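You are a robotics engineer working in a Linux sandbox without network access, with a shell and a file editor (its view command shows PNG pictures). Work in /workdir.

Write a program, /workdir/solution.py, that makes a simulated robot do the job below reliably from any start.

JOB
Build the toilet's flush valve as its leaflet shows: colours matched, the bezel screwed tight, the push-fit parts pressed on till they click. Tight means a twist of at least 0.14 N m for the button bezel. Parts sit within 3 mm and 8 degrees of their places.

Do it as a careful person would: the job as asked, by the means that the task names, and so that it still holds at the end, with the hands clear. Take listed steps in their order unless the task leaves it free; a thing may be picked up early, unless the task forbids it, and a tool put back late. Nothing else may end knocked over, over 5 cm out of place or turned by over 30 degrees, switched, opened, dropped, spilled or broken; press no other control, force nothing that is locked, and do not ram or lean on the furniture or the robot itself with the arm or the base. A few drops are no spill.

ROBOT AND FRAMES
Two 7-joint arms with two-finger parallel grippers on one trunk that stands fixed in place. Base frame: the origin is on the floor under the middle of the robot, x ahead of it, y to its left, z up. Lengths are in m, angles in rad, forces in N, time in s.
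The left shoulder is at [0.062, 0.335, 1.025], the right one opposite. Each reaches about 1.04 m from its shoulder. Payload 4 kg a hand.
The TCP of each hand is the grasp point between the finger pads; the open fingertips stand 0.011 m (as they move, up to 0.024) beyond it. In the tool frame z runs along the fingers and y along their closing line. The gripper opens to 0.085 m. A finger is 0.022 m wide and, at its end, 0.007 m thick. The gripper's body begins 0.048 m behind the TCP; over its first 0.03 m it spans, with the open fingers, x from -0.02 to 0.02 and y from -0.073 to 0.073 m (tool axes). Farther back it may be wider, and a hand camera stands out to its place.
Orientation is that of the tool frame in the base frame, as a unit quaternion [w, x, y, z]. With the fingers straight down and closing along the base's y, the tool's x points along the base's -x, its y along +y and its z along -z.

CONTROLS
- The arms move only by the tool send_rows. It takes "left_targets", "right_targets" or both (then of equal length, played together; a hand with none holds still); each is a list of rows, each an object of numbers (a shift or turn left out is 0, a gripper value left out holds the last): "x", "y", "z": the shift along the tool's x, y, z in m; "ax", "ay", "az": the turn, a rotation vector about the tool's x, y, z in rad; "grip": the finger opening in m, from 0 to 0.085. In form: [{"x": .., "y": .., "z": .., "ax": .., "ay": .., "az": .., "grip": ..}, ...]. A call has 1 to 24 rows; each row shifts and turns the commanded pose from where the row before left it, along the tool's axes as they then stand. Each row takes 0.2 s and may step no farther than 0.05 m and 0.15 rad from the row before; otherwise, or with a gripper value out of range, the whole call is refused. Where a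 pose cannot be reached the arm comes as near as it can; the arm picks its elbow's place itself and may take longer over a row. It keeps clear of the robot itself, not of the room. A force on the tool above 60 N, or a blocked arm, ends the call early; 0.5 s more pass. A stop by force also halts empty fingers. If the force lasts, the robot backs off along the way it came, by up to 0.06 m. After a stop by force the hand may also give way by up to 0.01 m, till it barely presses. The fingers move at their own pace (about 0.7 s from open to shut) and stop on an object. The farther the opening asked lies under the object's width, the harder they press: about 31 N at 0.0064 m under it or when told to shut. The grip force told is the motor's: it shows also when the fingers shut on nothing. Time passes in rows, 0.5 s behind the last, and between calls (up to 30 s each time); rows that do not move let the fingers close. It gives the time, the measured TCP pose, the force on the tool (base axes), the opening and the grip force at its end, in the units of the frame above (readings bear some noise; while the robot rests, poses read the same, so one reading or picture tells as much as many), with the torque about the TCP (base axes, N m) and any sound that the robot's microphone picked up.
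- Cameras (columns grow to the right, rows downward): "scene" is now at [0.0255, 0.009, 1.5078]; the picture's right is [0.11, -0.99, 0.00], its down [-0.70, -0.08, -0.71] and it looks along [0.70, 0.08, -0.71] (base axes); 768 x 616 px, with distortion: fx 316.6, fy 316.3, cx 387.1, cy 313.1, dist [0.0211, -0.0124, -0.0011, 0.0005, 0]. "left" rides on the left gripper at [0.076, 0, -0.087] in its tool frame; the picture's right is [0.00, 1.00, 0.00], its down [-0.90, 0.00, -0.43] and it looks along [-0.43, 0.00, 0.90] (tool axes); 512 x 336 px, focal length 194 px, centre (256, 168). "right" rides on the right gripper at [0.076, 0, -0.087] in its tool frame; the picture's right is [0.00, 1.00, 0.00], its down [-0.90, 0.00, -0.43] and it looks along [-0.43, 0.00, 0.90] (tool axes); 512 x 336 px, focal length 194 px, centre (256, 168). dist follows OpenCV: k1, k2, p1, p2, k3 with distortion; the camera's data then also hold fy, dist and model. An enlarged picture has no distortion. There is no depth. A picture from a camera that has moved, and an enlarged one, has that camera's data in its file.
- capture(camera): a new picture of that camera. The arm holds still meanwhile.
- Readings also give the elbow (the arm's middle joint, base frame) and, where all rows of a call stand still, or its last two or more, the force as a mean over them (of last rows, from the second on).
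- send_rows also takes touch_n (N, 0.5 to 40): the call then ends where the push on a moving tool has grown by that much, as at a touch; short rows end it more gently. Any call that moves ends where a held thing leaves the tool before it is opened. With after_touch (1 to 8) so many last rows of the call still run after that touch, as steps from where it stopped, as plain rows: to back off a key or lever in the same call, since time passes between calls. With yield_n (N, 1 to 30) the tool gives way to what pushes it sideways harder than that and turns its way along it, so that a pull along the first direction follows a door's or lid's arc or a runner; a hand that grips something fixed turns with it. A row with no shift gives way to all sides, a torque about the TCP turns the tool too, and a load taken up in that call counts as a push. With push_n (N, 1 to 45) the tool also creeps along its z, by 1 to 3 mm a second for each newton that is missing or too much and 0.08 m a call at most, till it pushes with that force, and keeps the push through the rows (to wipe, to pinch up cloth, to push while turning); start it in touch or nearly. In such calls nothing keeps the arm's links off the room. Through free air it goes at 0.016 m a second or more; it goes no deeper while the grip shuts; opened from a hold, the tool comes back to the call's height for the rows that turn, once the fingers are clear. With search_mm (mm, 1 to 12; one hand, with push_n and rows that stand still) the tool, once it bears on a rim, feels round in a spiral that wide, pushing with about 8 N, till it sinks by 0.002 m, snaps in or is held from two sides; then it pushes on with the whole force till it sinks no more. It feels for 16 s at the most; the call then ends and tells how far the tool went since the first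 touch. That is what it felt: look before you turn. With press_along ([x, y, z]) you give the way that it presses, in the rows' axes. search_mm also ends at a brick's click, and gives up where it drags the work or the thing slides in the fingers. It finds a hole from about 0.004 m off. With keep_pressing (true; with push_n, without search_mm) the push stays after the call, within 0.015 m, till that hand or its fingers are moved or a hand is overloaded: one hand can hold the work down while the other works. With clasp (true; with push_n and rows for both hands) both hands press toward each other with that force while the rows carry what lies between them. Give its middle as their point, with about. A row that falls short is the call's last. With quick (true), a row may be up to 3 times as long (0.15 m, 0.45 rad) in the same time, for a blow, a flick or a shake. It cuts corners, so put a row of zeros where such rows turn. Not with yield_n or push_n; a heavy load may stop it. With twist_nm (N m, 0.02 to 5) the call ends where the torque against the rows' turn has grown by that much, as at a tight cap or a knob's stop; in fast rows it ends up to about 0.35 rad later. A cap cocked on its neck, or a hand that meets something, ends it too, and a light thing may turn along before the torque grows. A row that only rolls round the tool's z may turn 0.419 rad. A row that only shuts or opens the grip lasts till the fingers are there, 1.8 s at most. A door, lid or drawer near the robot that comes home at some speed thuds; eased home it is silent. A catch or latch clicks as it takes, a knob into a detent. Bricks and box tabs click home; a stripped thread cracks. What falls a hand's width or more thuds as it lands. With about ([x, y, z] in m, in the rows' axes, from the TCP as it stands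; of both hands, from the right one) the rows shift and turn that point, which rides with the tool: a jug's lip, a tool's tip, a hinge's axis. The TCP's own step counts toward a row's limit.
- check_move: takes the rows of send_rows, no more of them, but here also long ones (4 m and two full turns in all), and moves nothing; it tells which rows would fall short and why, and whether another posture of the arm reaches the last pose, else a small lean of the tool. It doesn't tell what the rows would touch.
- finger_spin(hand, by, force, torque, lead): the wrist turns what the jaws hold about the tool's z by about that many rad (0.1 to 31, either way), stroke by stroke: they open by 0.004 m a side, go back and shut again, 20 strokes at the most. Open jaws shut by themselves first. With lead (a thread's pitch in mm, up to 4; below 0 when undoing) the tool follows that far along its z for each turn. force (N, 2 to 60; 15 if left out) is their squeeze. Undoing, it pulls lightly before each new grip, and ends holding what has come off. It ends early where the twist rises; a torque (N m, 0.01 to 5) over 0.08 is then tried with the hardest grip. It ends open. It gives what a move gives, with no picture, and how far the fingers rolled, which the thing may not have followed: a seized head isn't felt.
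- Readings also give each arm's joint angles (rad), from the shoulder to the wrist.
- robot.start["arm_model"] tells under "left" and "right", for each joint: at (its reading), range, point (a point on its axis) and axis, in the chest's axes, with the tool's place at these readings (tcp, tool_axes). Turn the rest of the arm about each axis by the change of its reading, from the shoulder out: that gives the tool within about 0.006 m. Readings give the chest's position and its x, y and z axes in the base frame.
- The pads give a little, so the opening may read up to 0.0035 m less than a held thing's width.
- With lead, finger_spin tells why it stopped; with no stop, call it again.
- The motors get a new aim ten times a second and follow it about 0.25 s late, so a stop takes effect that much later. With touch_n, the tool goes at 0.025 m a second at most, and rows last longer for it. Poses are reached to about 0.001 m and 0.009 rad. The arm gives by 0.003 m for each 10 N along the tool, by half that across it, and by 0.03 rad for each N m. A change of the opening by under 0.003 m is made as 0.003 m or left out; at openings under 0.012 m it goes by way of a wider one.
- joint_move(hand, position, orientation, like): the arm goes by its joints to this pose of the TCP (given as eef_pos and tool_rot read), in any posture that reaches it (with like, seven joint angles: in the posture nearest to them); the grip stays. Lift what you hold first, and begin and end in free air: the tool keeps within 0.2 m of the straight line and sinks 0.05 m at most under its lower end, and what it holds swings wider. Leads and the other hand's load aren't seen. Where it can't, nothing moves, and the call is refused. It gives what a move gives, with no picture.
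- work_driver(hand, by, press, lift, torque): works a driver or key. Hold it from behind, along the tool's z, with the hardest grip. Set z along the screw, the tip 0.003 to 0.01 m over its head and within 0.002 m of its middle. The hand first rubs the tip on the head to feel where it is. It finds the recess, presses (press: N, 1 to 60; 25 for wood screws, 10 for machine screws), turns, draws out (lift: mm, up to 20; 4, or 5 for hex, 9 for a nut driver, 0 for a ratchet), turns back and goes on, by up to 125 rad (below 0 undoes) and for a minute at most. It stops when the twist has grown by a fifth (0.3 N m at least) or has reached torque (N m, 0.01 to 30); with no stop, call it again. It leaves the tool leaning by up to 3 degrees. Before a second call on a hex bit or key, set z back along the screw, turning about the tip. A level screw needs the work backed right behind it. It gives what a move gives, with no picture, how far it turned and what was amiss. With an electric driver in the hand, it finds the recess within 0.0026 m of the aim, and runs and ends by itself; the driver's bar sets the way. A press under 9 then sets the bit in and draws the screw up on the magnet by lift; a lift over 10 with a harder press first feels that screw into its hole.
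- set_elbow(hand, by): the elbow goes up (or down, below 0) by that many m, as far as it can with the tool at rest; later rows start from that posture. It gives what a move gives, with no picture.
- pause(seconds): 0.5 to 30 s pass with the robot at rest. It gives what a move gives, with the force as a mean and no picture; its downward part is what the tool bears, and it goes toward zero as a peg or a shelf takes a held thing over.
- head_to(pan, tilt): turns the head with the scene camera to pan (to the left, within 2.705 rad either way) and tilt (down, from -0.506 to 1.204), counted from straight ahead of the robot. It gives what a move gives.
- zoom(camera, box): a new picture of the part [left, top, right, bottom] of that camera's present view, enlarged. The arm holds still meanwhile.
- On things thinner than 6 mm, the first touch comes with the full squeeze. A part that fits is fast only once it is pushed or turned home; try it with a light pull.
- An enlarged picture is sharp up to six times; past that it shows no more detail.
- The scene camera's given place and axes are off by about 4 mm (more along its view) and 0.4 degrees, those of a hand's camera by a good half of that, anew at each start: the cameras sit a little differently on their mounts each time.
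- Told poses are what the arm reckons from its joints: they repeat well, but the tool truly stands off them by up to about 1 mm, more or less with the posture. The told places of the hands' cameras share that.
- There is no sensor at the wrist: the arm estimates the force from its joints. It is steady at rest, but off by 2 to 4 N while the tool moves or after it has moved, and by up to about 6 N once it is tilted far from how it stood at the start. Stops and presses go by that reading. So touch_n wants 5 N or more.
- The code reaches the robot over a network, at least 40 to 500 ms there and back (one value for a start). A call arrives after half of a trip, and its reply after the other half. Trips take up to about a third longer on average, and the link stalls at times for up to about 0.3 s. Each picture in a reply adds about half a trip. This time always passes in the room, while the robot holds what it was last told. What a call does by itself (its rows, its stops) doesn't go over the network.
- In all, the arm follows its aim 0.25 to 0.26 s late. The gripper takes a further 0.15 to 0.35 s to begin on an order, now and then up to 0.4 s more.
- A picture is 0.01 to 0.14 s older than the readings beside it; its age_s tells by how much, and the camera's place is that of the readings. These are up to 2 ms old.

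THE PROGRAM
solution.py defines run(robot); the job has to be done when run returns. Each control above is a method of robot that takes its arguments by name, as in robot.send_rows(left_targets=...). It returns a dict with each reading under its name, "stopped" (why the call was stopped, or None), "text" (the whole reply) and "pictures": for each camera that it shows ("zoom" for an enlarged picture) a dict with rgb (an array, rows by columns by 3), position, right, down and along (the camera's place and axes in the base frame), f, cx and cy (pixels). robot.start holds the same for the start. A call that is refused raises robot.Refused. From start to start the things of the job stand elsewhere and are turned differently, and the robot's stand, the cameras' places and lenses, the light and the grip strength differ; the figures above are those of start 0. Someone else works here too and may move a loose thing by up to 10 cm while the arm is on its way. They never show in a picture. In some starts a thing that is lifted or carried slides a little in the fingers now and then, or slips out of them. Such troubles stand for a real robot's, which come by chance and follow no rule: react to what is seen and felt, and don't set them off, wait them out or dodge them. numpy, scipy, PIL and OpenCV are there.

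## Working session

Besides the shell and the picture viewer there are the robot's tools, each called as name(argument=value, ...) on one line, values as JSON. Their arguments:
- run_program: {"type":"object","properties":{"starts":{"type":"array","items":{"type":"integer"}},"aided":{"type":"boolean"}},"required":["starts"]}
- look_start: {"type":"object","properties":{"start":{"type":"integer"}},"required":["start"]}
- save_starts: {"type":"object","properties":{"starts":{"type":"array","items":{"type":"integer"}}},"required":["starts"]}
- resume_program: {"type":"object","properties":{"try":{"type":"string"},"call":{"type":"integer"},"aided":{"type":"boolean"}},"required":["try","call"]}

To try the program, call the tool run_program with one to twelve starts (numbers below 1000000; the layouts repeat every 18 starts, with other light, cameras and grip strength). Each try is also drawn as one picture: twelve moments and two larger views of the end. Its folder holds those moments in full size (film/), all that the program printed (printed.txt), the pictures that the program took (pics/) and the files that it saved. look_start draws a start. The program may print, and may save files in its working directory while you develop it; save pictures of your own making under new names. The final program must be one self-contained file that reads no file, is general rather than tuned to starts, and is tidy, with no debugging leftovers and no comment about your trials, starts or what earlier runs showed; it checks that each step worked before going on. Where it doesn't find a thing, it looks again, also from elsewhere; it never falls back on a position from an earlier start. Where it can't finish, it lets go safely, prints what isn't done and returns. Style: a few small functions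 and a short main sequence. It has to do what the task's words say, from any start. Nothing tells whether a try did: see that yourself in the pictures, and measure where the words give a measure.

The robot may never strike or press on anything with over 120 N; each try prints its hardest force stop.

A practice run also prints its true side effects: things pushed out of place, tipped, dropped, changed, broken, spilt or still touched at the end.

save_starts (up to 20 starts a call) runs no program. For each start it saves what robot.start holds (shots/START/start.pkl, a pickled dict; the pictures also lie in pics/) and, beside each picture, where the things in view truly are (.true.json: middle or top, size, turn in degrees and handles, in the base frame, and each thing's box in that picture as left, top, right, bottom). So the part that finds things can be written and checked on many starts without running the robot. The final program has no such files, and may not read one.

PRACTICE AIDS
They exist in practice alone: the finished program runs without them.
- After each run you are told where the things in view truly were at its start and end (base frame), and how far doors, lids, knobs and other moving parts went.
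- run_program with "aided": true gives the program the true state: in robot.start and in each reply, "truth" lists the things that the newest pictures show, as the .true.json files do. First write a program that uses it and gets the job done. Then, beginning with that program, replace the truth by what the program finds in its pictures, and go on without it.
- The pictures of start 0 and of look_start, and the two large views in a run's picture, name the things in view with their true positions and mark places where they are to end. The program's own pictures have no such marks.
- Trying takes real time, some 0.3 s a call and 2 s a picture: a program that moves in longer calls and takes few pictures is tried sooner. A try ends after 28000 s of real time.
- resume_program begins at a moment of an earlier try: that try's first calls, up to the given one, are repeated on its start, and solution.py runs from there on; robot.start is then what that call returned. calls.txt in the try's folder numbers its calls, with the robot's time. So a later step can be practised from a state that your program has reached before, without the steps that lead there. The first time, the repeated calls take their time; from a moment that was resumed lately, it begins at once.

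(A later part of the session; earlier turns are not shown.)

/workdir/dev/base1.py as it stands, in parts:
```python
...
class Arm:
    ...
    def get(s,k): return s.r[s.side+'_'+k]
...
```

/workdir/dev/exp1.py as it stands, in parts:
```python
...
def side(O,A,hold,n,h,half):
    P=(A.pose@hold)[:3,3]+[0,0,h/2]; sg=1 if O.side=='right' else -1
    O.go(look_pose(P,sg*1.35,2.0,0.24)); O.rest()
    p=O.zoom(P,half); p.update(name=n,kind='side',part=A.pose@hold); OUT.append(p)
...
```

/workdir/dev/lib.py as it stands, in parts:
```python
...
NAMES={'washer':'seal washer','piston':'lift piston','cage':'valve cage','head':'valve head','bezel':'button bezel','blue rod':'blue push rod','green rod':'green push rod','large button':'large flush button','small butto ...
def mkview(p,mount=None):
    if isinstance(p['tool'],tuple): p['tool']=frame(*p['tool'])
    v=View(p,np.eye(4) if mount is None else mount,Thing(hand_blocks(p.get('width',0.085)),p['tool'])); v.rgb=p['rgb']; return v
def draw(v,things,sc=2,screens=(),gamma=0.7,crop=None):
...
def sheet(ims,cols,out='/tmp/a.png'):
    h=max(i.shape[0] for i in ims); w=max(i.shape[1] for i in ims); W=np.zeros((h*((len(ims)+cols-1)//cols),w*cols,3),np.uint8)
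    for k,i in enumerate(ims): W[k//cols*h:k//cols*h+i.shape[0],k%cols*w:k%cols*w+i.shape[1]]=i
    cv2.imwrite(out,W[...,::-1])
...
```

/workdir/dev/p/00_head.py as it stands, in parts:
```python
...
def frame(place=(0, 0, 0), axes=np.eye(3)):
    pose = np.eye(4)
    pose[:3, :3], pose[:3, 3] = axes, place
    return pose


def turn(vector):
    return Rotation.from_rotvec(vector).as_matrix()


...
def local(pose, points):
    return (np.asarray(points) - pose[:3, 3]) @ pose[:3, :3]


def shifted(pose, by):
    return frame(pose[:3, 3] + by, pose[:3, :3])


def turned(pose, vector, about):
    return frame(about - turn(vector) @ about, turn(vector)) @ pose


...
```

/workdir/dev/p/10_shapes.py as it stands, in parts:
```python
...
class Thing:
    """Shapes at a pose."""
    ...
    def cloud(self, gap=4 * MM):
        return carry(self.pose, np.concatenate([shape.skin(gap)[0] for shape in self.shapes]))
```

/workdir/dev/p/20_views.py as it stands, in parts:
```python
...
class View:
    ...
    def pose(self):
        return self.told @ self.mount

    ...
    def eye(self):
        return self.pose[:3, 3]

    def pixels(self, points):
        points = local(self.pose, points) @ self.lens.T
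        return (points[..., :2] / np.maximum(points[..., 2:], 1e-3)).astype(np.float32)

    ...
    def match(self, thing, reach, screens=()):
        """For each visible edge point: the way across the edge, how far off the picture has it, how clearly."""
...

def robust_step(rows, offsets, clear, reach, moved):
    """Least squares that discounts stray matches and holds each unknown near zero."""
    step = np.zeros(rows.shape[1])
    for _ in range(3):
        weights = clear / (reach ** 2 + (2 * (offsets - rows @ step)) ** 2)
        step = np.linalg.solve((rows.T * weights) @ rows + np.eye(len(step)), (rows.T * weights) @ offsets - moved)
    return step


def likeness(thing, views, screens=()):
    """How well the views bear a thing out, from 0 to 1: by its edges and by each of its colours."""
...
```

View /tmp/a.png

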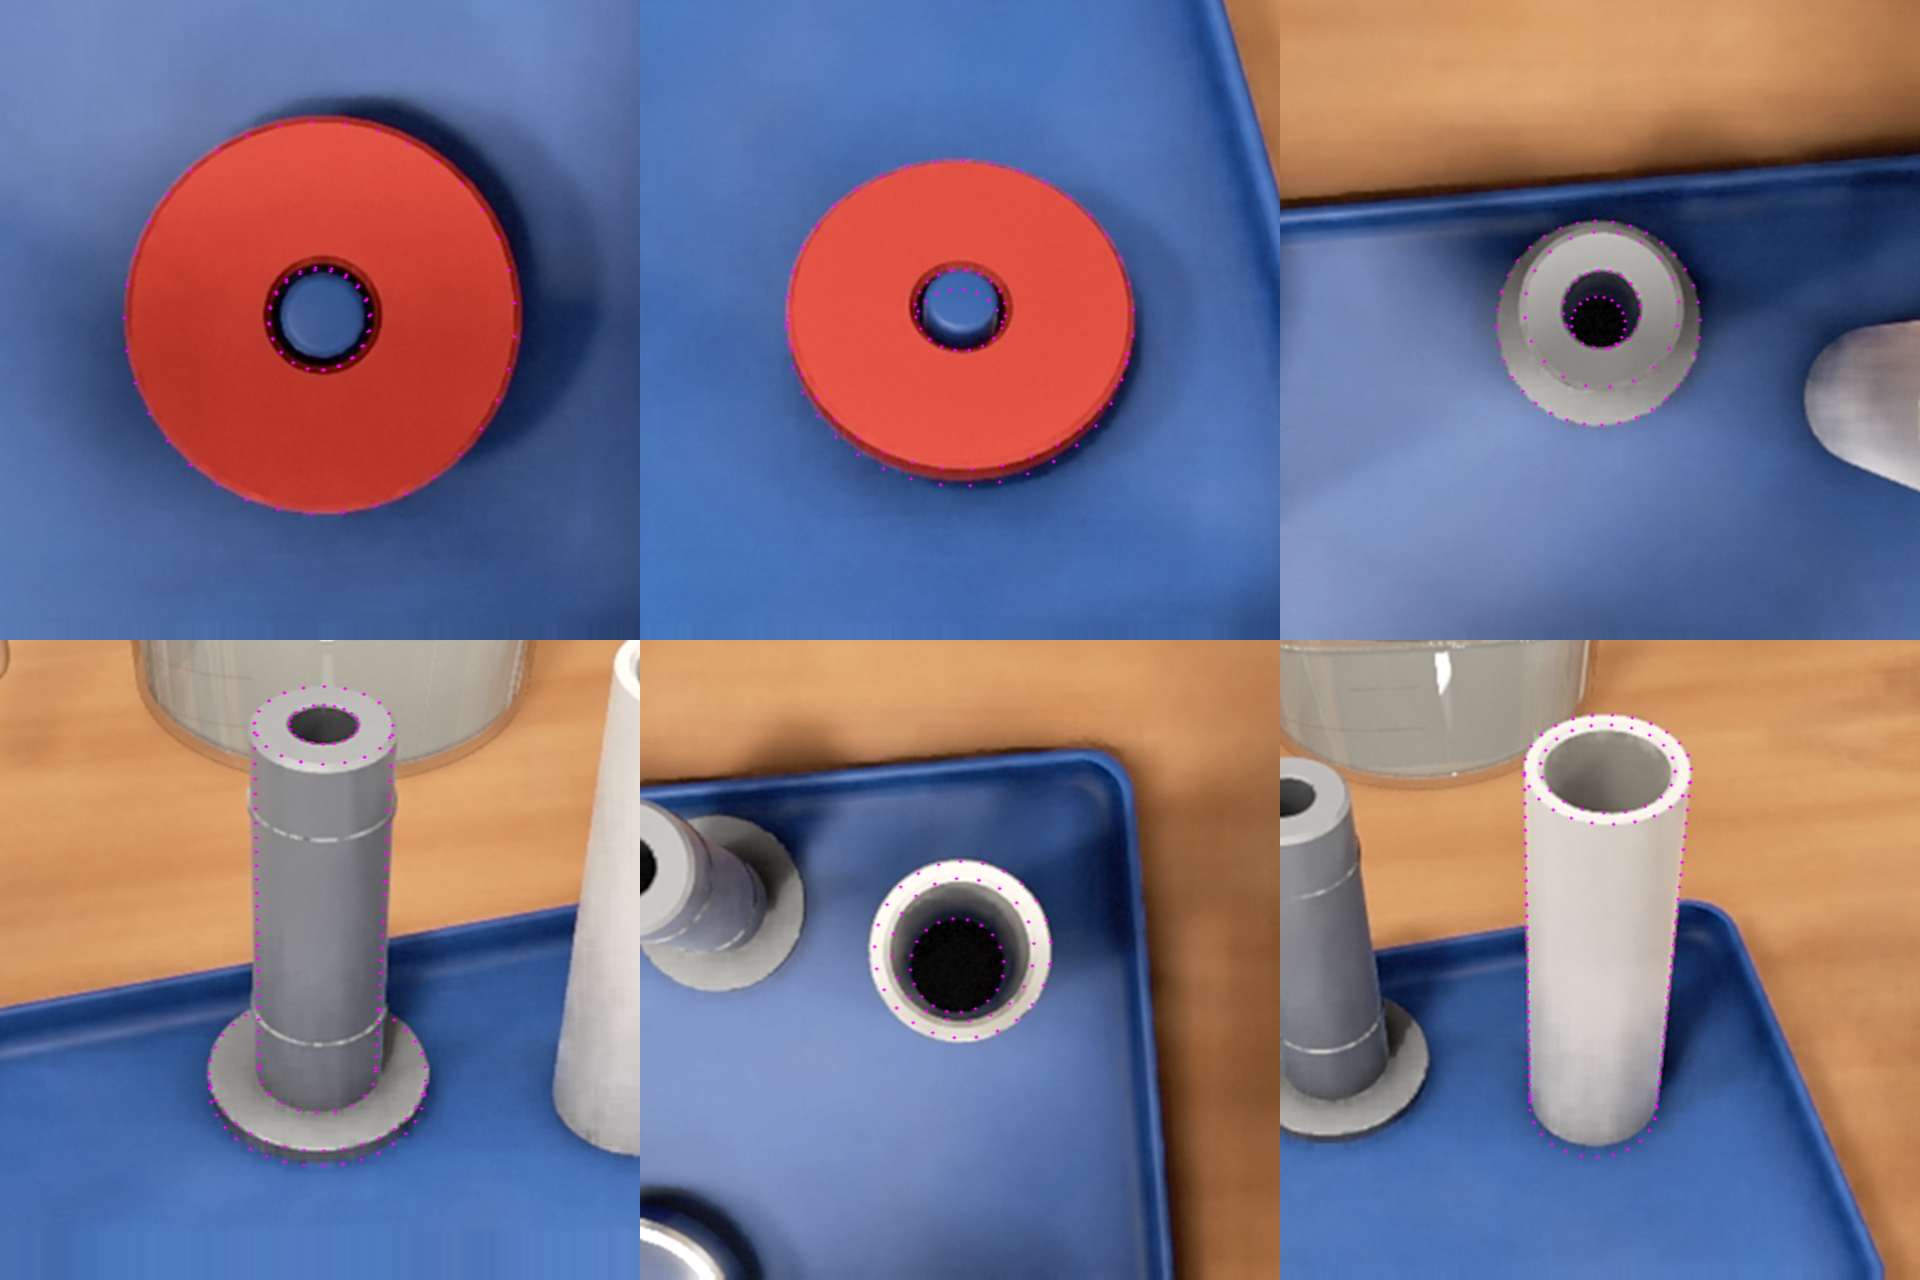

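```bash
cd /workdir; python3 - <<'E'
s=open('dev/p/20_views.py').read()
s=s.replace('''def robust_step(''','''def calibrate(thing, views, slack, reaches=(4, 3, 2, 2, 1.3, 1.3, 0.8, 0.8, 0.6, 0.5, 0.4, 0.4)):
    """Fits a thing and, with it, the mount of the one camera that took the views."""
    slack = np.concatenate([slack, [3 * MM] * 3, [0.006] * 3])
    moved, guess, mount = np.zeros(12), thing.pose, views[0].mount
    for reach in np.array(reaches) * MM:
        found = []
        for view in views:
            points, across, offsets, clear = view.match(thing, reach)
            axes = -view.pose[:3, :3]
            found.append((np.hstack([across, np.cross(points - thing.pose[:3, 3], across), across @ axes,
                                     np.cross(points - view.eye, across) @ axes]) * slack, offsets, clear))
        moved += slack * robust_step(*map(np.concatenate, zip(*found)), reach, moved / slack)
        thing = thing.at(shifted(turned(guess, moved[3:6], guess[:3, 3]), moved[:3]))
        mount[:] = frame(moved[6:9], turn(moved[9:]))
    return thing


def robust_step(''')
open('dev/p/20_views.py','w').write(s)
E
cat > /tmp/c.py <<'E'
exec(open('/workdir/dev/lib.py').read())
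P,T=pickle.load(open('runs/006_start8/pics.pkl','rb'))
t=T['flush valve outlet']; print([(p['hand'],round(p['f'])) for p in P])
M={}
for side in('left','right'):
    m=np.eye(4); V=[mkview(p,m) for p in P[:11] if p['hand']==side]
    if not V: continue
    th=Thing(JIG,frame([*t['centre'][:2],.828],turn([0,0,np.radians(t['yaw'])])))
    f=calibrate(th,V,np.array([.01,.01,.01,.002,.002,.05]))
    print(side,len(V),f.pose[:3,3].round(4),np.degrees(Rotation.from_matrix(f.pose[:3,:3]).as_rotvec()).round(2),(m[:3,3]*1e3).round(2),(Rotation.from_matrix(m[:3,:3]).as_rotvec()*1e3).round(1),[round(likeness(f,[v]),2) for v in V])
    M[side]=m
    if side=='left': sheet([draw(V[i],[f],1.9) for i in map(int,sys.argv[1:])],2)
pickle.dump(M,open('/tmp/m8.pkl','wb'))
E
rm -f /tmp/a.png; python3 /tmp/c.py 0 1 3 5
```

```text
[('left', 475), ('left', 471), ('left', 472), ('left', 556), ('left', 556), ('left', 736), ('left', 804), ('left', 735), ('left', 818), ('left', 734), ('left', 859), ('left', 1161), ('left', 1160), ('left', 689), ('left', 912), ('left', 602), ('left', 731), ('left', 574), ('left', 769), ('left', 978), ('left', 1161), ('left', 1014), ('left', 1160), ('right', 931), ('right', 1160), ('right', 1151), ('right', 1161), ('right', 1161), ('right', 1161), ('right', 991), ('right', 1161), ('right', 1161), ('right', 1161), ('right', 1161), ('right', 1160), ('right', 1006), ('right', 1161), ('right', 1004), ('right', 1161)]
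left 11 [0.632  0.1264 0.8274] [ 4.000e-02 -1.200e-01 -8.696e+01] [-1.74 -0.78 -2.45] [-0.7 -3.9  1.5] [np.float32(0.72), np.float32(0.67), np.float32(0.72), np.float32(0.65), np.float32(0.65), np.float32(0.7), np.float32(0.62), np.float32(0.68), np.float32(0.63), np.float32(0.61), np.float32(0.53)]
```

View /tmp/a.png

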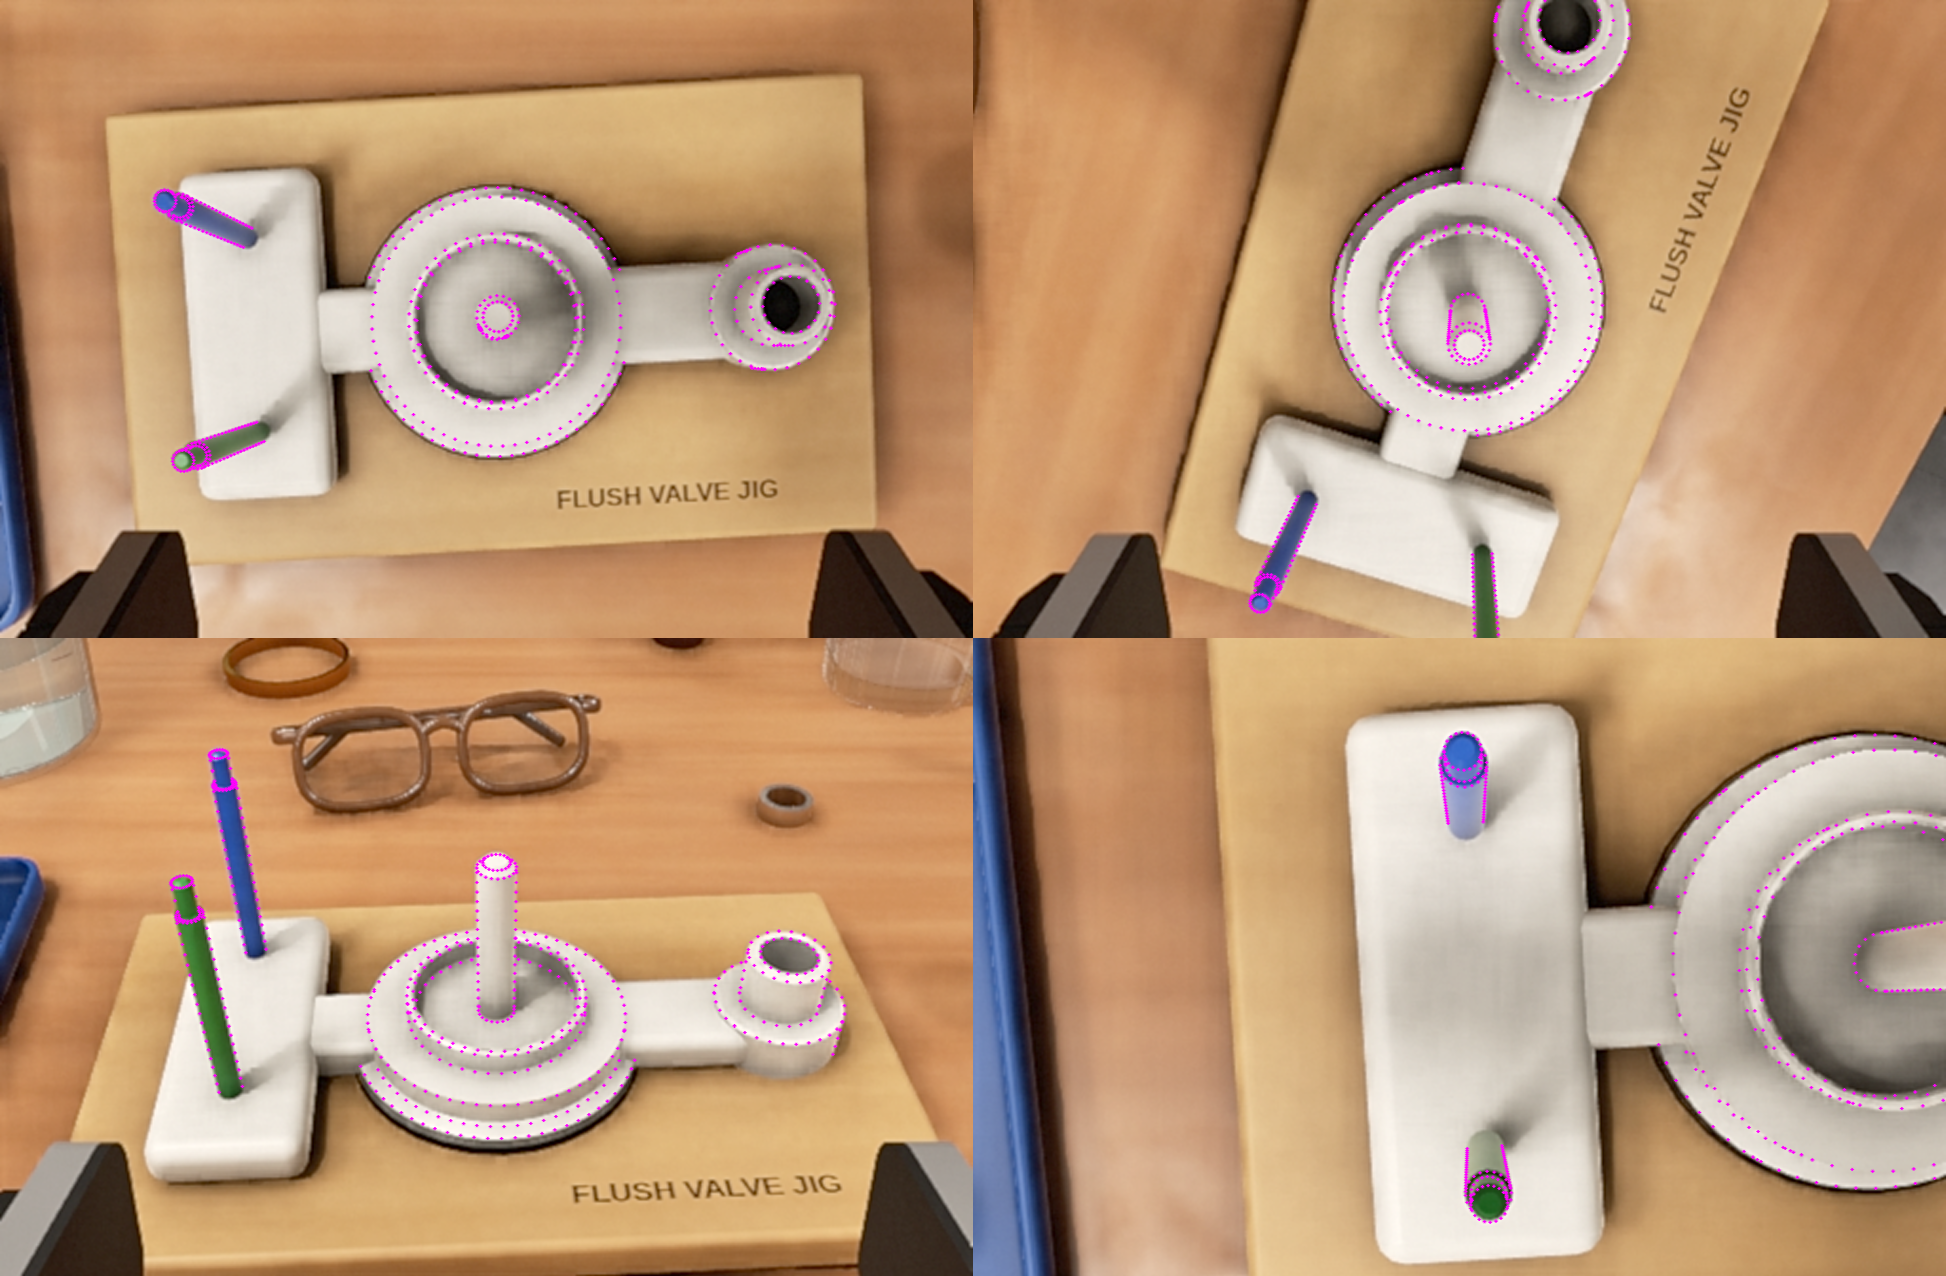

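```bash
cd /workdir; cat >> dev/lib.py <<'E'
def corners(pairs,reach=1.0):
    """pairs: (thing, view); prints per profile corner and side the measured offsets"""
    th0=pairs[0][0]
    for si,sh in enumerate(th0.shapes):
        if not isinstance(sh,Turned): continue
        R=[]
        for th,v in pairs:
            P,A,O,C=v.match(th,reach*MM); L=local(th.pose,P)-sh.at; a=A@th.pose[:3,:3]
            r=np.hypot(L[:,0],L[:,1]); R.append(np.c_[r,L[:,2],(a[:,:2]*L[:,:2]).sum(1)/r,a[:,2],O,C])
        R=np.concatenate(R); out=[]
        for (r,z),run in zip(sh.start,sh.run):
            m=(np.abs(R[:,0]-r)<1e-6)&(np.abs(R[:,1]-z)<1e-6)
            if m.sum()>5:
                s=robust_step(R[m,2:4]*.003,R[m,4],R[m,5],.3*MM,np.zeros(2))*3
                out.append(f"({r*1e3:.1f},{z*1e3:.1f})->({r*1e3+s[0]:.2f},{z*1e3+s[1]:.2f}) n{m.sum()} c{R[m,5].mean():.2f}")
            d=R[:,:2]-[r,z]; t=d@run/(run@run); m=(t>1e-3)&(t<.999)&(np.abs(d[:,0]*run[1]-d[:,1]*run[0])<1e-9)
            if m.sum()>3: out.append(f"side({r*1e3:.1f},{z*1e3:.1f}) {np.median(R[m,4]*np.sign(R[m,2]))*1e3:+.2f} n{m.sum()} c{R[m,5].mean():.2f}")
        print('  ',sh.colour,sh.at*1e3,' | '.join(out))
E
cat >> /tmp/c.py <<'E'
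corners([(f,v) for v in [mkview(p,M['left']) for p in P[:11]]])
E
python3 /tmp/c.py 0 | tail -4; python3 - <<'E'
import pickle
for r in ('009','014','015','017'):
    P=pickle.load(open(f'/workdir/runs/{r}_start8/pics.pkl','rb'))
    if isinstance(P,tuple): P=P[0]
    print(r,[(i,p.get('kind'),p.get('part'),p.get('hand'),round(p['f']),p.get('width')) for i,p in enumerate(P)])
E
```

```text
   white [0. 0. 0.] side(40.0,14.0) +0.21 n12 c0.96 | (40.0,22.0)->(40.18,21.39) n428 c0.92 | (36.0,22.0)->(35.96,23.47) n149 c0.60 | side(36.0,22.0) -0.09 n18 c0.76 | (36.0,30.0)->(36.00,30.40) n572 c0.73 | (24.7,30.0)->(24.73,30.11) n167 c0.75 | side(24.7,30.0) +0.08 n24 c0.81 | (24.7,36.5)->(24.80,36.31) n395 c0.77 | (23.0,36.5)->(22.84,36.62) n369 c0.89 | (23.0,30.0)->(22.91,30.16) n237 c0.76 | (5.0,30.0)->(4.97,30.45) n113 c0.80 | side(5.0,30.0) +0.11 n227 c0.79 | (5.0,78.5)->(5.00,78.52) n144 c0.80 | (3.5,80.0)->(3.03,80.84) n149 c0.43
   white [80.  0.  0.] side(18.0,14.0) +0.07 n56 c0.90 | (18.0,30.0)->(18.04,29.65) n218 c0.82 | (11.0,30.0)->(11.04,30.43) n84 c0.73 | side(11.0,30.0) +0.08 n65 c0.75 | (11.0,46.0)->(11.05,45.43) n150 c0.74 | (7.7,46.0)->(7.68,46.10) n150 c0.94
   blue [-70.  28.   0.] side(3.0,30.0) -0.16 n260 c0.95 | (3.0,88.0)->(2.97,87.87) n88 c0.90 | (2.3,88.0)->(2.44,87.96) n76 c0.77 | side(2.3,88.0) -0.10 n34 c0.89 | (2.3,97.0)->(2.21,96.69) n100 c0.87
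   green [-70. -28.   0.] side(3.0,30.0) -0.09 n288 c0.95 | (3.0,88.0)->(3.04,88.12) n99 c0.89 | (2.3,88.0)->(2.35,87.85) n84 c0.72 | side(2.3,88.0) -0.14 n33 c0.88 | (2.3,97.0)->(2.26,96.66) n128 c0.86
009 [(0, 'own', array([[ 0.95752064,  0.28834659,  0.00323465,  0.63010148],
       [-0.28835988,  0.95750935,  0.00494288,  0.1262819 ],
       [-0.00167194, -0.00566565,  0.99998255,  0.92779172],
       [ 0.        ,  0.        ,  0.        ,  1.        ]]), 'left', 554, 0.042), (1, 'side', array([[ 0.95752064,  0.28834659,  0.00323465,  0.63010148],
       [-0.28835988,  0.95750935,  0.00494288,  0.1262819 ],
       [-0.00167194, -0.00566565,  0.99998255,  0.92779172],
       [ 0.        ,  0.        ,  0.        ,  1.        ]]), 'right', 1161, 0.0853), (2, 'after', None, 'left', 461, 0.054), (3, 'own', array([[ 0.95538495,  0.29526752,  0.00752924,  0.63085933],
       [-0.29533628,  0.95533256,  0.01077892,  0.12542263],
       [-0.00401026, -0.01252168,  0.99991356,  0.92816902],
       [ 0.        ,  0.        ,  0.        ,  1.        ]]), 'left', 518, 0.0224), (4, 'side', array([[ 0.95538495,  0.29526752,  0.00752924,  0.63085933],
       [-0.29533628,  0.95533256,  0.01077892,  0.12542263],
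       [-0.00401026, -0.01252168,  0.99991356,  0.92816902],
       [ 0.        ,  0.        ,  0.        ,  1.        ]]), 'right', 856, 0.0853), (5, 'after', None, 'left', 472, 0.0368), (6, 'own', array([[ 0.82527963,  0.5647201 , -0.00217573,  0.62995924],
       [-0.56469971,  0.82527354,  0.00615025,  0.12548254],
       [ 0.00526874, -0.00384705,  0.99997872,  0.96601737],
       [ 0.        ,  0.        ,  0.        ,  1.        ]]), 'left', 442, 0.058), (7, 'side', array([[ 0.82527963,  0.5647201 , -0.00217573,  0.62995924],
       [-0.56469971,  0.82527354,  0.00615025,  0.12548254],
       [ 0.00526874, -0.00384705,  0.99997872,  0.96601737],
       [ 0.        ,  0.        ,  0.        ,  1.        ]]), 'right', 716, 0.0853), (8, 'after', None, 'left', 368, 0.0692), (9, 'own', array([[ 0.99932003,  0.03682241, -0.00189424,  0.63098624],
       [-0.03681923,  0.99932052,  0.00168832,  0.12625793],
       [ 0.00195512, -0.00161742,  0.99999678,  0.97830878],
       [ 0.        ,  0.        ,  0.        ,  1.        ]]), 'left', 582, 0.0489), (10, 'side', array([[ 0.99932003,  0.03682241, -0.00189424,  0.63098624],
       [-0.03681923,  0.99932052,  0.00168832,  0.12625793],
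       [ 0.00195512, -0.00161742,  0.99999678,  0.97830878],
       [ 0.        ,  0.        ,  0.        ,  1.        ]]), 'right', 1161, 0.0853), (11, 'after', None, 'left', 383, 0.0687), (12, 'own', array([[ 0.99993207,  0.00996349,  0.0060478 ,  0.63153684],
       [-0.00998771,  0.99994217,  0.00398777,  0.12638711],
       [-0.00600772, -0.00404791,  0.99997376,  1.0040975 ],
       [ 0.        ,  0.        ,  0.        ,  1.        ]]), 'left', 538, 0.0573), (13, 'side', array([[ 0.99993207,  0.00996349,  0.0060478 ,  0.63153684],
       [-0.00998771,  0.99994217,  0.00398777,  0.12638711],
       [-0.00600772, -0.00404791,  0.99997376,  1.0040975 ],
       [ 0.        ,  0.        ,  0.        ,  1.        ]]), 'right', 1161, 0.0853), (14, 'after', None, 'left', 428, 0.0692)]
014 [(0, 'own', array([[ 6.36413791e-01, -7.71343500e-01, -2.58672352e-03,
         6.35448354e-01],
       [ 7.71347081e-01,  6.36414284e-01,  7.33926841e-04,
         1.36870979e-01],
       [ 1.08011810e-03, -2.46234280e-03,  9.99996385e-01,
         1.00160243e+00],
       [ 0.00000000e+00,  0.00000000e+00,  0.00000000e+00,
         1.00000000e+00]]), 'right', 846, 0.0041), (1, 'side', array([[ 6.36413791e-01, -7.71343500e-01, -2.58672352e-03,
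         6.35448354e-01],
       [ 7.71347081e-01,  6.36414284e-01,  7.33926841e-04,
         1.36870979e-01],
       [ 1.08011810e-03, -2.46234280e-03,  9.99996385e-01,
         1.00160243e+00],
       [ 0.00000000e+00,  0.00000000e+00,  0.00000000e+00,
         1.00000000e+00]]), 'left', 1161, 0.068), (2, 'down', array([[ 0.63643507, -0.77132773, -0.00198472,  0.63571244],
       [ 0.77129612,  0.63638055,  0.01104906,  0.13665276],
       [-0.00725941, -0.00856282,  0.99993699,  0.9524487 ],
       [ 0.        ,  0.        ,  0.        ,  1.        ]]), 'left', 1161, 0.068), (3, 'after', None, 'left', 1161, 0.068), (4, 'own', array([[ 0.63162421, -0.77525348, -0.00573614,  0.62590484],
       [ 0.775273  ,  0.63162101,  0.00258283,  0.11518819],
       [ 0.00162072, -0.00607846,  0.99998021,  1.0006987 ],
       [ 0.        ,  0.        ,  0.        ,  1.        ]]), 'right', 837, 0.0116), (5, 'side', array([[ 0.63162421, -0.77525348, -0.00573614,  0.62590484],
       [ 0.775273  ,  0.63162101,  0.00258283,  0.11518819],
       [ 0.00162072, -0.00607846,  0.99998021,  1.0006987 ],
       [ 0.        ,  0.        ,  0.        ,  1.        ]]), 'left', 1160, 0.068), (6, 'down', array([[ 0.63344954, -0.77368978, -0.01207484,  0.62609455],
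       [ 0.77372847,  0.63351391, -0.00209422,  0.11456095],
       [ 0.00926985, -0.00801607,  0.9999249 ,  0.98374114],
       [ 0.        ,  0.        ,  0.        ,  1.        ]]), 'left', 1160, 0.068), (7, 'after', None, 'left', 1160, 0.068), (8, 'own', array([[ 6.33282501e-01, -7.73911990e-01,  3.67502671e-03,
         6.26570184e-01],
       [ 7.73920531e-01,  6.33278485e-01, -2.31769142e-03,
         1.14733847e-01],
       [-5.33626173e-04,  4.31193205e-03,  9.99990561e-01,
         1.01160916e+00],
       [ 0.00000000e+00,  0.00000000e+00,  0.00000000e+00,
         1.00000000e+00]]), 'right', 772, 0.0176), (9, 'side', array([[ 6.33282501e-01, -7.73911990e-01,  3.67502671e-03,
         6.26570184e-01],
       [ 7.73920531e-01,  6.33278485e-01, -2.31769142e-03,
         1.14733847e-01],
       [-5.33626173e-04,  4.31193205e-03,  9.99990561e-01,
         1.01160916e+00],
       [ 0.00000000e+00,  0.00000000e+00,  0.00000000e+00,
         1.00000000e+00]]), 'left', 1160, 0.068), (10, 'down', array([[ 6.33282501e-01, -7.73911990e-01,  3.67502671e-03,
         6.26070184e-01],
       [ 7.73920531e-01,  6.33278485e-01, -2.31769142e-03,
         1.14233847e-01],
       [-5.33626173e-04,  4.31193205e-03,  9.99990561e-01,
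         9.84409160e-01],
       [ 0.00000000e+00,  0.00000000e+00,  0.00000000e+00,
         1.00000000e+00]]), 'left', 1161, 0.068), (11, 'after', None, 'left', 1161, 0.068), (12, 'own', array([[ 6.34318260e-01, -7.73068647e-01, -2.28284938e-03,
         6.34980732e-01],
       [ 7.73066887e-01,  6.34322044e-01, -1.77026993e-03,
         1.36200185e-01],
       [ 2.81660186e-03, -6.41880720e-04,  9.99995827e-01,
         1.01171459e+00],
       [ 0.00000000e+00,  0.00000000e+00,  0.00000000e+00,
         1.00000000e+00]]), 'right', 765, 0.0248), (13, 'side', array([[ 6.34318260e-01, -7.73068647e-01, -2.28284938e-03,
         6.34980732e-01],
       [ 7.73066887e-01,  6.34322044e-01, -1.77026993e-03,
         1.36200185e-01],
       [ 2.81660186e-03, -6.41880720e-04,  9.99995827e-01,
         1.01171459e+00],
       [ 0.00000000e+00,  0.00000000e+00,  0.00000000e+00,
         1.00000000e+00]]), 'left', 1160, 0.068), (14, 'down', array([[ 0.63315466, -0.77396896, -0.00934004,  0.63553025],
       [ 0.77400827,  0.63317469,  0.0010051 ,  0.13650287],
       [ 0.00513596, -0.00786565,  0.99995588,  0.9881199 ],
       [ 0.        ,  0.        ,  0.        ,  1.        ]]), 'left', 1160, 0.068), (15, 'after', None, 'left', 1160, 0.068)]
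015 [(0, 'own', array([[ 0.63641945, -0.77134011, -0.00217236,  0.63498556],
       [ 0.77127868,  0.63640013, -0.01113913,  0.13683825],
       [ 0.00997455,  0.00541366,  0.9999356 ,  1.002362  ],
       [ 0.        ,  0.        ,  0.        ,  1.        ]]), 'right', 812, 0.012), (1, 'side', array([[ 0.63641945, -0.77134011, -0.00217236,  0.63498556],
       [ 0.77127868,  0.63640013, -0.01113913,  0.13683825],
       [ 0.00997455,  0.00541366,  0.9999356 ,  1.002362  ],
       [ 0.        ,  0.        ,  0.        ,  1.        ]]), 'left', 1161, 0.068), (2, 'down', array([[ 6.36281405e-01, -7.71456859e-01, -5.37738344e-04,
         6.35094625e-01],
       [ 7.71414660e-01,  6.36253598e-01, -1.00390469e-02,
         1.35978121e-01],
       [ 8.08682951e-03,  5.97283960e-03,  9.99949463e-01,
         9.60352389e-01],
       [ 0.00000000e+00,  0.00000000e+00,  0.00000000e+00,
         1.00000000e+00]]), 'left', 1161, 0.068), (3, 'after', None, 'left', 1161, 0.068), (4, 'own', array([[ 6.27244299e-01, -7.78805491e-01,  5.15718565e-03,
         6.35624215e-01],
       [ 7.78815019e-01,  6.27253620e-01,  2.48784479e-04,
         1.35954062e-01],
       [-3.42861809e-03,  3.86044499e-03,  9.99986671e-01,
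         1.01368415e+00],
       [ 0.00000000e+00,  0.00000000e+00,  0.00000000e+00,
         1.00000000e+00]]), 'right', 759, 0.0248), (5, 'side', array([[ 6.27244299e-01, -7.78805491e-01,  5.15718565e-03,
         6.35624215e-01],
       [ 7.78815019e-01,  6.27253620e-01,  2.48784479e-04,
         1.35954062e-01],
       [-3.42861809e-03,  3.86044499e-03,  9.99986671e-01,
         1.01368415e+00],
       [ 0.00000000e+00,  0.00000000e+00,  0.00000000e+00,
         1.00000000e+00]]), 'left', 1160, 0.068), (6, 'down', array([[ 0.62774178, -0.77841622,  0.00290626,  0.63530731],
       [ 0.77842047,  0.62772998, -0.00407922,  0.13640543],
       [ 0.00135099,  0.00482299,  0.99998746,  0.98471386],
       [ 0.        ,  0.        ,  0.        ,  1.        ]]), 'left', 1160, 0.068), (7, 'after', None, 'left', 1160, 0.068), (8, 'own', array([[ 9.55423960e-01, -2.95230795e-01,  1.95826245e-03,
         6.54762086e-01],
       [ 2.95237037e-01,  9.55410812e-01, -5.02714074e-03,
         1.97608914e-01],
       [-3.86778363e-04,  5.38120231e-03,  9.99985446e-01,
         9.41807983e-01],
       [ 0.00000000e+00,  0.00000000e+00,  0.00000000e+00,
         1.00000000e+00]]), 'right', 690, 0.0356), (9, 'side', array([[ 9.55423960e-01, -2.95230795e-01,  1.95826245e-03,
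         6.54762086e-01],
       [ 2.95237037e-01,  9.55410812e-01, -5.02714074e-03,
         1.97608914e-01],
       [-3.86778363e-04,  5.38120231e-03,  9.99985446e-01,
         9.41807983e-01],
       [ 0.00000000e+00,  0.00000000e+00,  0.00000000e+00,
         1.00000000e+00]]), None, 2024, None), (10, 'down', array([[ 9.54472603e-01, -2.98288395e-01,  2.46655550e-03,
         6.55923826e-01],
       [ 2.98289326e-01,  9.54475499e-01, -9.79770125e-06,
         1.97744428e-01],
       [-2.35134425e-03,  7.45098814e-04,  9.99996958e-01,
         8.92189444e-01],
       [ 0.00000000e+00,  0.00000000e+00,  0.00000000e+00,
         1.00000000e+00]]), None, 2024, None), (11, 'after', None, None, 2024, None), (12, 'own', array([[ 0.95174341, -0.30680187,  0.00755587,  0.59891742],
       [ 0.3068297 ,  0.95176025, -0.00282091,  0.19435815],
       [-0.00632591,  0.00500315,  0.99996748,  0.94207629],
       [ 0.        ,  0.        ,  0.        ,  1.        ]]), 'right', 653, 0.036), (13, 'side', array([[ 0.95174341, -0.30680187,  0.00755587,  0.59891742],
       [ 0.3068297 ,  0.95176025, -0.00282091,  0.19435815],
       [-0.00632591,  0.00500315,  0.99996748,  0.94207629],
       [ 0.        ,  0.        ,  0.        ,  1.        ]]), None, 2024, None), (14, 'down', array([[ 0.95174341, -0.30680187,  0.00755587,  0.60001742],
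       [ 0.3068297 ,  0.95176025, -0.00282091,  0.19435815],
       [-0.00632591,  0.00500315,  0.99996748,  0.88527629],
       [ 0.        ,  0.        ,  0.        ,  1.        ]]), None, 2025, None), (15, 'after', None, None, 2025, None), (16, 'own', array([[ 0.95412099, -0.29940032, -0.00354687,  0.65570935],
       [ 0.29940978,  0.95412129,  0.00252017,  0.19739351],
       [ 0.00262961, -0.00346651,  0.99999053,  0.9427085 ],
       [ 0.        ,  0.        ,  0.        ,  1.        ]]), 'right', 800, 0.008), (17, 'side', array([[ 0.95412099, -0.29940032, -0.00354687,  0.65570935],
       [ 0.29940978,  0.95412129,  0.00252017,  0.19739351],
       [ 0.00262961, -0.00346651,  0.99999053,  0.9427085 ],
       [ 0.        ,  0.        ,  0.        ,  1.        ]]), None, 2024, None), (18, 'down', array([[ 0.95412099, -0.29940032, -0.00354687,  0.65450935],
       [ 0.29940978,  0.95412129,  0.00252017,  0.19769351],
       [ 0.00262961, -0.00346651,  0.99999053,  0.9128085 ],
       [ 0.        ,  0.        ,  0.        ,  1.        ]]), None, 2024, None), (19, 'after', None, None, 2024, None), (20, 'own', array([[ 0.95426853, -0.29878656,  0.00990823,  0.59967957],
       [ 0.298815  ,  0.95430989, -0.00149189,  0.19410202],
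       [-0.00900977,  0.00438439,  0.9999498 ,  0.9428603 ],
       [ 0.        ,  0.        ,  0.        ,  1.        ]]), 'right', 758, 0.016), (21, 'side', array([[ 0.95426853, -0.29878656,  0.00990823,  0.59967957],
       [ 0.298815  ,  0.95430989, -0.00149189,  0.19410202],
       [-0.00900977,  0.00438439,  0.9999498 ,  0.9428603 ],
       [ 0.        ,  0.        ,  0.        ,  1.        ]]), None, 2024, None), (22, 'down', array([[ 0.95426853, -0.29878656,  0.00990823,  0.59987957],
       [ 0.298815  ,  0.95430989, -0.00149189,  0.19500202],
       [-0.00900977,  0.00438439,  0.9999498 ,  0.9121603 ],
       [ 0.        ,  0.        ,  0.        ,  1.        ]]), None, 2024, None), (23, 'after', None, None, 2024, None), (24, 'own', array([[ 0.95436656,  0.2949135 , -0.04701604,  0.6444838 ],
       [-0.29342856,  0.95530244,  0.0360129 ,  0.03872323],
       [ 0.05553523, -0.02057365,  0.99824474,  0.93046328],
       [ 0.        ,  0.        ,  0.        ,  1.        ]]), 'left', 558, 0.028), (25, 'side', array([[ 0.95436656,  0.2949135 , -0.04701604,  0.6444838 ],
       [-0.29342856,  0.95530244,  0.0360129 ,  0.03872323],
       [ 0.05553523, -0.02057365,  0.99824474,  0.93046328],
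       [ 0.        ,  0.        ,  0.        ,  1.        ]]), None, 2026, None)]
017 [(0, 'own', array([[ 6.14889426e-01, -7.88561471e-01, -9.04428120e-03,
         5.98410228e-01],
       [ 7.88598612e-01,  6.14907588e-01,  9.41559490e-04,
         1.96306083e-01],
       [ 4.81891961e-03, -7.71126258e-03,  9.99958656e-01,
         9.43122008e-01],
       [ 0.00000000e+00,  0.00000000e+00,  0.00000000e+00,
         1.00000000e+00]]), 'right', 664, 0.036), (1, 'side', array([[ 6.14889426e-01, -7.88561471e-01, -9.04428120e-03,
         5.98410228e-01],
       [ 7.88598612e-01,  6.14907588e-01,  9.41559490e-04,
         1.96306083e-01],
       [ 4.81891961e-03, -7.71126258e-03,  9.99958656e-01,
         9.43122008e-01],
       [ 0.00000000e+00,  0.00000000e+00,  0.00000000e+00,
         1.00000000e+00]]), None, 2024, None), (2, 'down', array([[ 0.6088524 , -0.79003301, -0.07173976,  0.60029832],
       [ 0.79278135,  0.60919106,  0.01959557,  0.19767049],
       [ 0.02822207, -0.06880475,  0.99723088,  0.93477685],
       [ 0.        ,  0.        ,  0.        ,  1.        ]]), None, 2024, None), (3, 'after', None, None, 2024, None), (4, 'own', array([[ 0.95311588, -0.3025941 , -0.00263303,  0.65532542],
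       [ 0.30258917,  0.95311874, -0.00211287,  0.19846591],
       [ 0.00314893,  0.00121709,  0.9999943 ,  0.94373098],
       [ 0.        ,  0.        ,  0.        ,  1.        ]]), 'right', 772, 0.016), (5, 'side', array([[ 0.95311588, -0.3025941 , -0.00263303,  0.65532542],
       [ 0.30258917,  0.95311874, -0.00211287,  0.19846591],
       [ 0.00314893,  0.00121709,  0.9999943 ,  0.94373098],
       [ 0.        ,  0.        ,  0.        ,  1.        ]]), None, 2024, None), (6, 'down', array([[ 0.94755906, -0.31821611, -0.02950159,  0.65975551],
       [ 0.31890017,  0.94752503,  0.02233837,  0.19804395],
       [ 0.02084507, -0.03057499,  0.99931509,  0.9357167 ],
       [ 0.        ,  0.        ,  0.        ,  1.        ]]), None, 2024, None), (7, 'after', None, None, 2024, None), (8, 'own', array([[ 9.95095553e-01,  9.89162025e-02,  6.52002281e-04,
         5.98581651e-01],
       [-9.89056106e-02,  9.95051558e-01, -9.49090665e-03,
         1.95789002e-01],
       [-1.58758033e-03,  9.37987232e-03,  9.99954748e-01,
         9.42675572e-01],
       [ 0.00000000e+00,  0.00000000e+00,  0.00000000e+00,
         1.00000000e+00]]), 'right', 822, 0.0071), (9, 'side', array([[ 9.95095553e-01,  9.89162025e-02,  6.52002281e-04,
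         5.98581651e-01],
       [-9.89056106e-02,  9.95051558e-01, -9.49090665e-03,
         1.95789002e-01],
       [-1.58758033e-03,  9.37987232e-03,  9.99954748e-01,
         9.42675572e-01],
       [ 0.00000000e+00,  0.00000000e+00,  0.00000000e+00,
         1.00000000e+00]]), None, 2024, None), (10, 'down', array([[ 0.9942853 ,  0.09733848, -0.04384024,  0.60098173],
       [-0.09730158,  0.99525048,  0.00297995,  0.19688601],
       [ 0.04392209,  0.00130281,  0.99903411,  0.93206442],
       [ 0.        ,  0.        ,  0.        ,  1.        ]]), None, 2024, None), (11, 'after', None, None, 2024, None), (12, 'own', array([[ 0.95534095,  0.29545097, -0.00569181,  0.63607149],
       [-0.29543472,  0.95535641,  0.00352965,  0.04526408],
       [ 0.00648055, -0.00169046,  0.99997757,  0.89074043],
       [ 0.        ,  0.        ,  0.        ,  1.        ]]), 'left', 445, 0.028), (13, 'side', array([[ 0.95534095,  0.29545097, -0.00569181,  0.63607149],
       [-0.29543472,  0.95535641,  0.00352965,  0.04526408],
       [ 0.00648055, -0.00169046,  0.99997757,  0.89074043],
       [ 0.        ,  0.        ,  0.        ,  1.        ]]), None, 2025, None), (14, 'down', array([[ 0.95527003,  0.29559357, -0.00914385,  0.6348038 ],
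       [-0.29565481,  0.95527434, -0.00625894,  0.04480645],
       [ 0.00688478,  0.0086824 ,  0.99993861,  0.86604238],
       [ 0.        ,  0.        ,  0.        ,  1.        ]]), None, 2025, None), (15, 'after', None, None, 2025, None), (16, 'own', array([[ 0.88332903, -0.4687491 ,  0.00202748,  0.6356387 ],
       [ 0.46872395,  0.88331367,  0.00740457,  0.04571923],
       [-0.00526178, -0.00559034,  0.99997053,  0.97257053],
       [ 0.        ,  0.        ,  0.        ,  1.        ]]), 'right', 593, 0.0407), (17, 'side', array([[ 0.88332903, -0.4687491 ,  0.00202748,  0.6356387 ],
       [ 0.46872395,  0.88331367,  0.00740457,  0.04571923],
       [-0.00526178, -0.00559034,  0.99997053,  0.97257053],
       [ 0.        ,  0.        ,  0.        ,  1.        ]]), None, 2025, None), (18, 'down', array([[ 0.88240419, -0.47048359, -0.00283351,  0.63616578],
       [ 0.47049058,  0.88236983,  0.00787992,  0.04570368],
       [-0.00120717, -0.00828642,  0.99996494,  0.95458689],
       [ 0.        ,  0.        ,  0.        ,  1.        ]]), None, 2025, None), (19, 'after', None, None, 2025, None)]
```

```bash
cd /workdir; cat > dev/cases.py <<'E'
exec(open('/workdir/dev/lib.py').read())
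np.set_printoptions(suppress=True,linewidth=150)
def load(r):
    P=pickle.load(open(f'/workdir/runs/{r}_start8/pics.pkl','rb')); return P
P6,T6=load('006'); M=pickle.load(open('/tmp/m8.pkl','rb')); M.setdefault('right',np.eye(4))
CASES={}
for k,i in {'washer':11,'piston':13,'tube':15,'cage':17,'head':19,'bezel':21,'blue float':23,'green float':25,'stop':27,'funnel':29,'large button':31,'small button':33,'green rod':35,'blue rod':37}.items():
    t=T6[NAMES[k]]
    CASES[k]=[(frame([*t['centre'][:2],t['foot_top_z'][0]],turn([0,0,np.radians(t['yaw'])])),P6[j]) for j in (i,i+1)]
for r,ks in {'009':{0:'washer',3:'piston',6:'cage',9:'head',12:'bezel'},'014':{4:'green rod',8:'small button',12:'large button'},'015':{0:'blue rod',8:'green float',12:'blue float',20:'stop'},'017':{4:'stop',12:'tube',16:'funnel'}}.items():
    P=load(r)
    for i,k in ks.items():
        for j in (i,i+1):
            if P[j].get('hand'): CASES[k].append((P[j]['part'],P[j]))
def pairs(k,slack=(.001,.001,.0007,.003,.003,.1)):
    out=[]
    for pose,p in CASES[k]:
        v=mkview(p,M[p['hand']]); th=Thing(SHAPES[k],pose)
        out.append((fit(th,[v],np.array(slack),reaches=(4,3,2,2,1.3,1,.8,.5,.4,.3)),v,th))
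    return out
E
cat > /tmp/t.py <<'E'
exec(open('/workdir/dev/cases.py').read())
ims=[]
for k in sys.argv[1:]:
    Q=pairs(k); print(k,[((f.pose[:3,3]-t.pose[:3,3])*1000).round(1).tolist() for f,v,t in Q]); corners([q[:2] for q in Q])
    for f,v,t in Q[:4]:
        c=v.pixels(f.cloud()); sc=min(3.5,440/np.ptp(c,axis=0).max()); ims.append(draw(v,[f],sc,crop=(490,490)))
    while len(ims)%4: ims.append(ims[-1]*0)
sheet(ims,4)
E
rm -f /tmp/a.png; python3 /tmp/t.py cage head bezel
```

```text
cage [[0.0, -0.2, 0.4], [-0.7, -0.5, 0.0], [0.1, 0.4, 0.7], [-1.2, -0.7, -0.7]]
   white [0. 0. 0.] (25.5,0.0)->(25.43,0.43) n72 c0.91 | (28.5,0.0)->(28.44,-0.10) n63 c0.85 | side(28.5,0.0) +0.12 n174 c0.73 | (28.5,100.0)->(28.58,99.98) n169 c0.77 | (25.5,100.0)->(25.50,100.02) n135 c0.74
head [[0.5, 0.1, -0.4], [0.1, 0.4, 0.2], [0.7, -0.1, 0.1], [0.2, -0.6, -0.9]]
   black [0. 0. 0.] (25.0,0.0)->(24.41,-0.01) n36 c0.77 | side(25.0,0.0) -0.04 n4 c0.96 | (25.0,8.0)->(24.95,7.71) n10 c0.88 | (28.5,8.0)->(28.54,7.87) n61 c0.79 | side(28.5,8.0) +0.17 n24 c0.89 | (28.5,20.0)->(28.49,20.03) n132 c0.92 | (24.5,20.0)->(24.61,20.06) n55 c0.87 | side(24.5,20.0) -0.10 n24 c0.77 | (24.5,34.0)->(24.26,34.17) n144 c0.53
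   blue [-11.   0.  34.] (7.5,0.0)->(7.89,0.39) n60 c0.34 | (4.0,0.0)->(4.09,-0.03) n60 c0.60
   green [12.5  0.  34. ] (7.5,0.0)->(7.81,0.05) n60 c0.36 | (4.0,0.0)->(3.98,0.09) n60 c0.54
bezel [[0.5, 0.6, 0.3], [0.2, 0.5, -0.0], [1.8, 0.3, 0.7], [0.1, -0.3, -0.6]]
   None [0. 0. 0.] (25.0,0.0)->(25.04,0.00) n127 c0.85 | (28.5,0.0)->(28.62,-0.01) n92 c0.89 | side(28.5,0.0) +0.15 n30 c0.79 | (28.5,17.0)->(28.67,16.75) n171 c0.79 | (27.5,18.0)->(27.46,18.11) n168 c0.83 | (25.0,18.0)->(24.94,18.11) n132 c0.91
```

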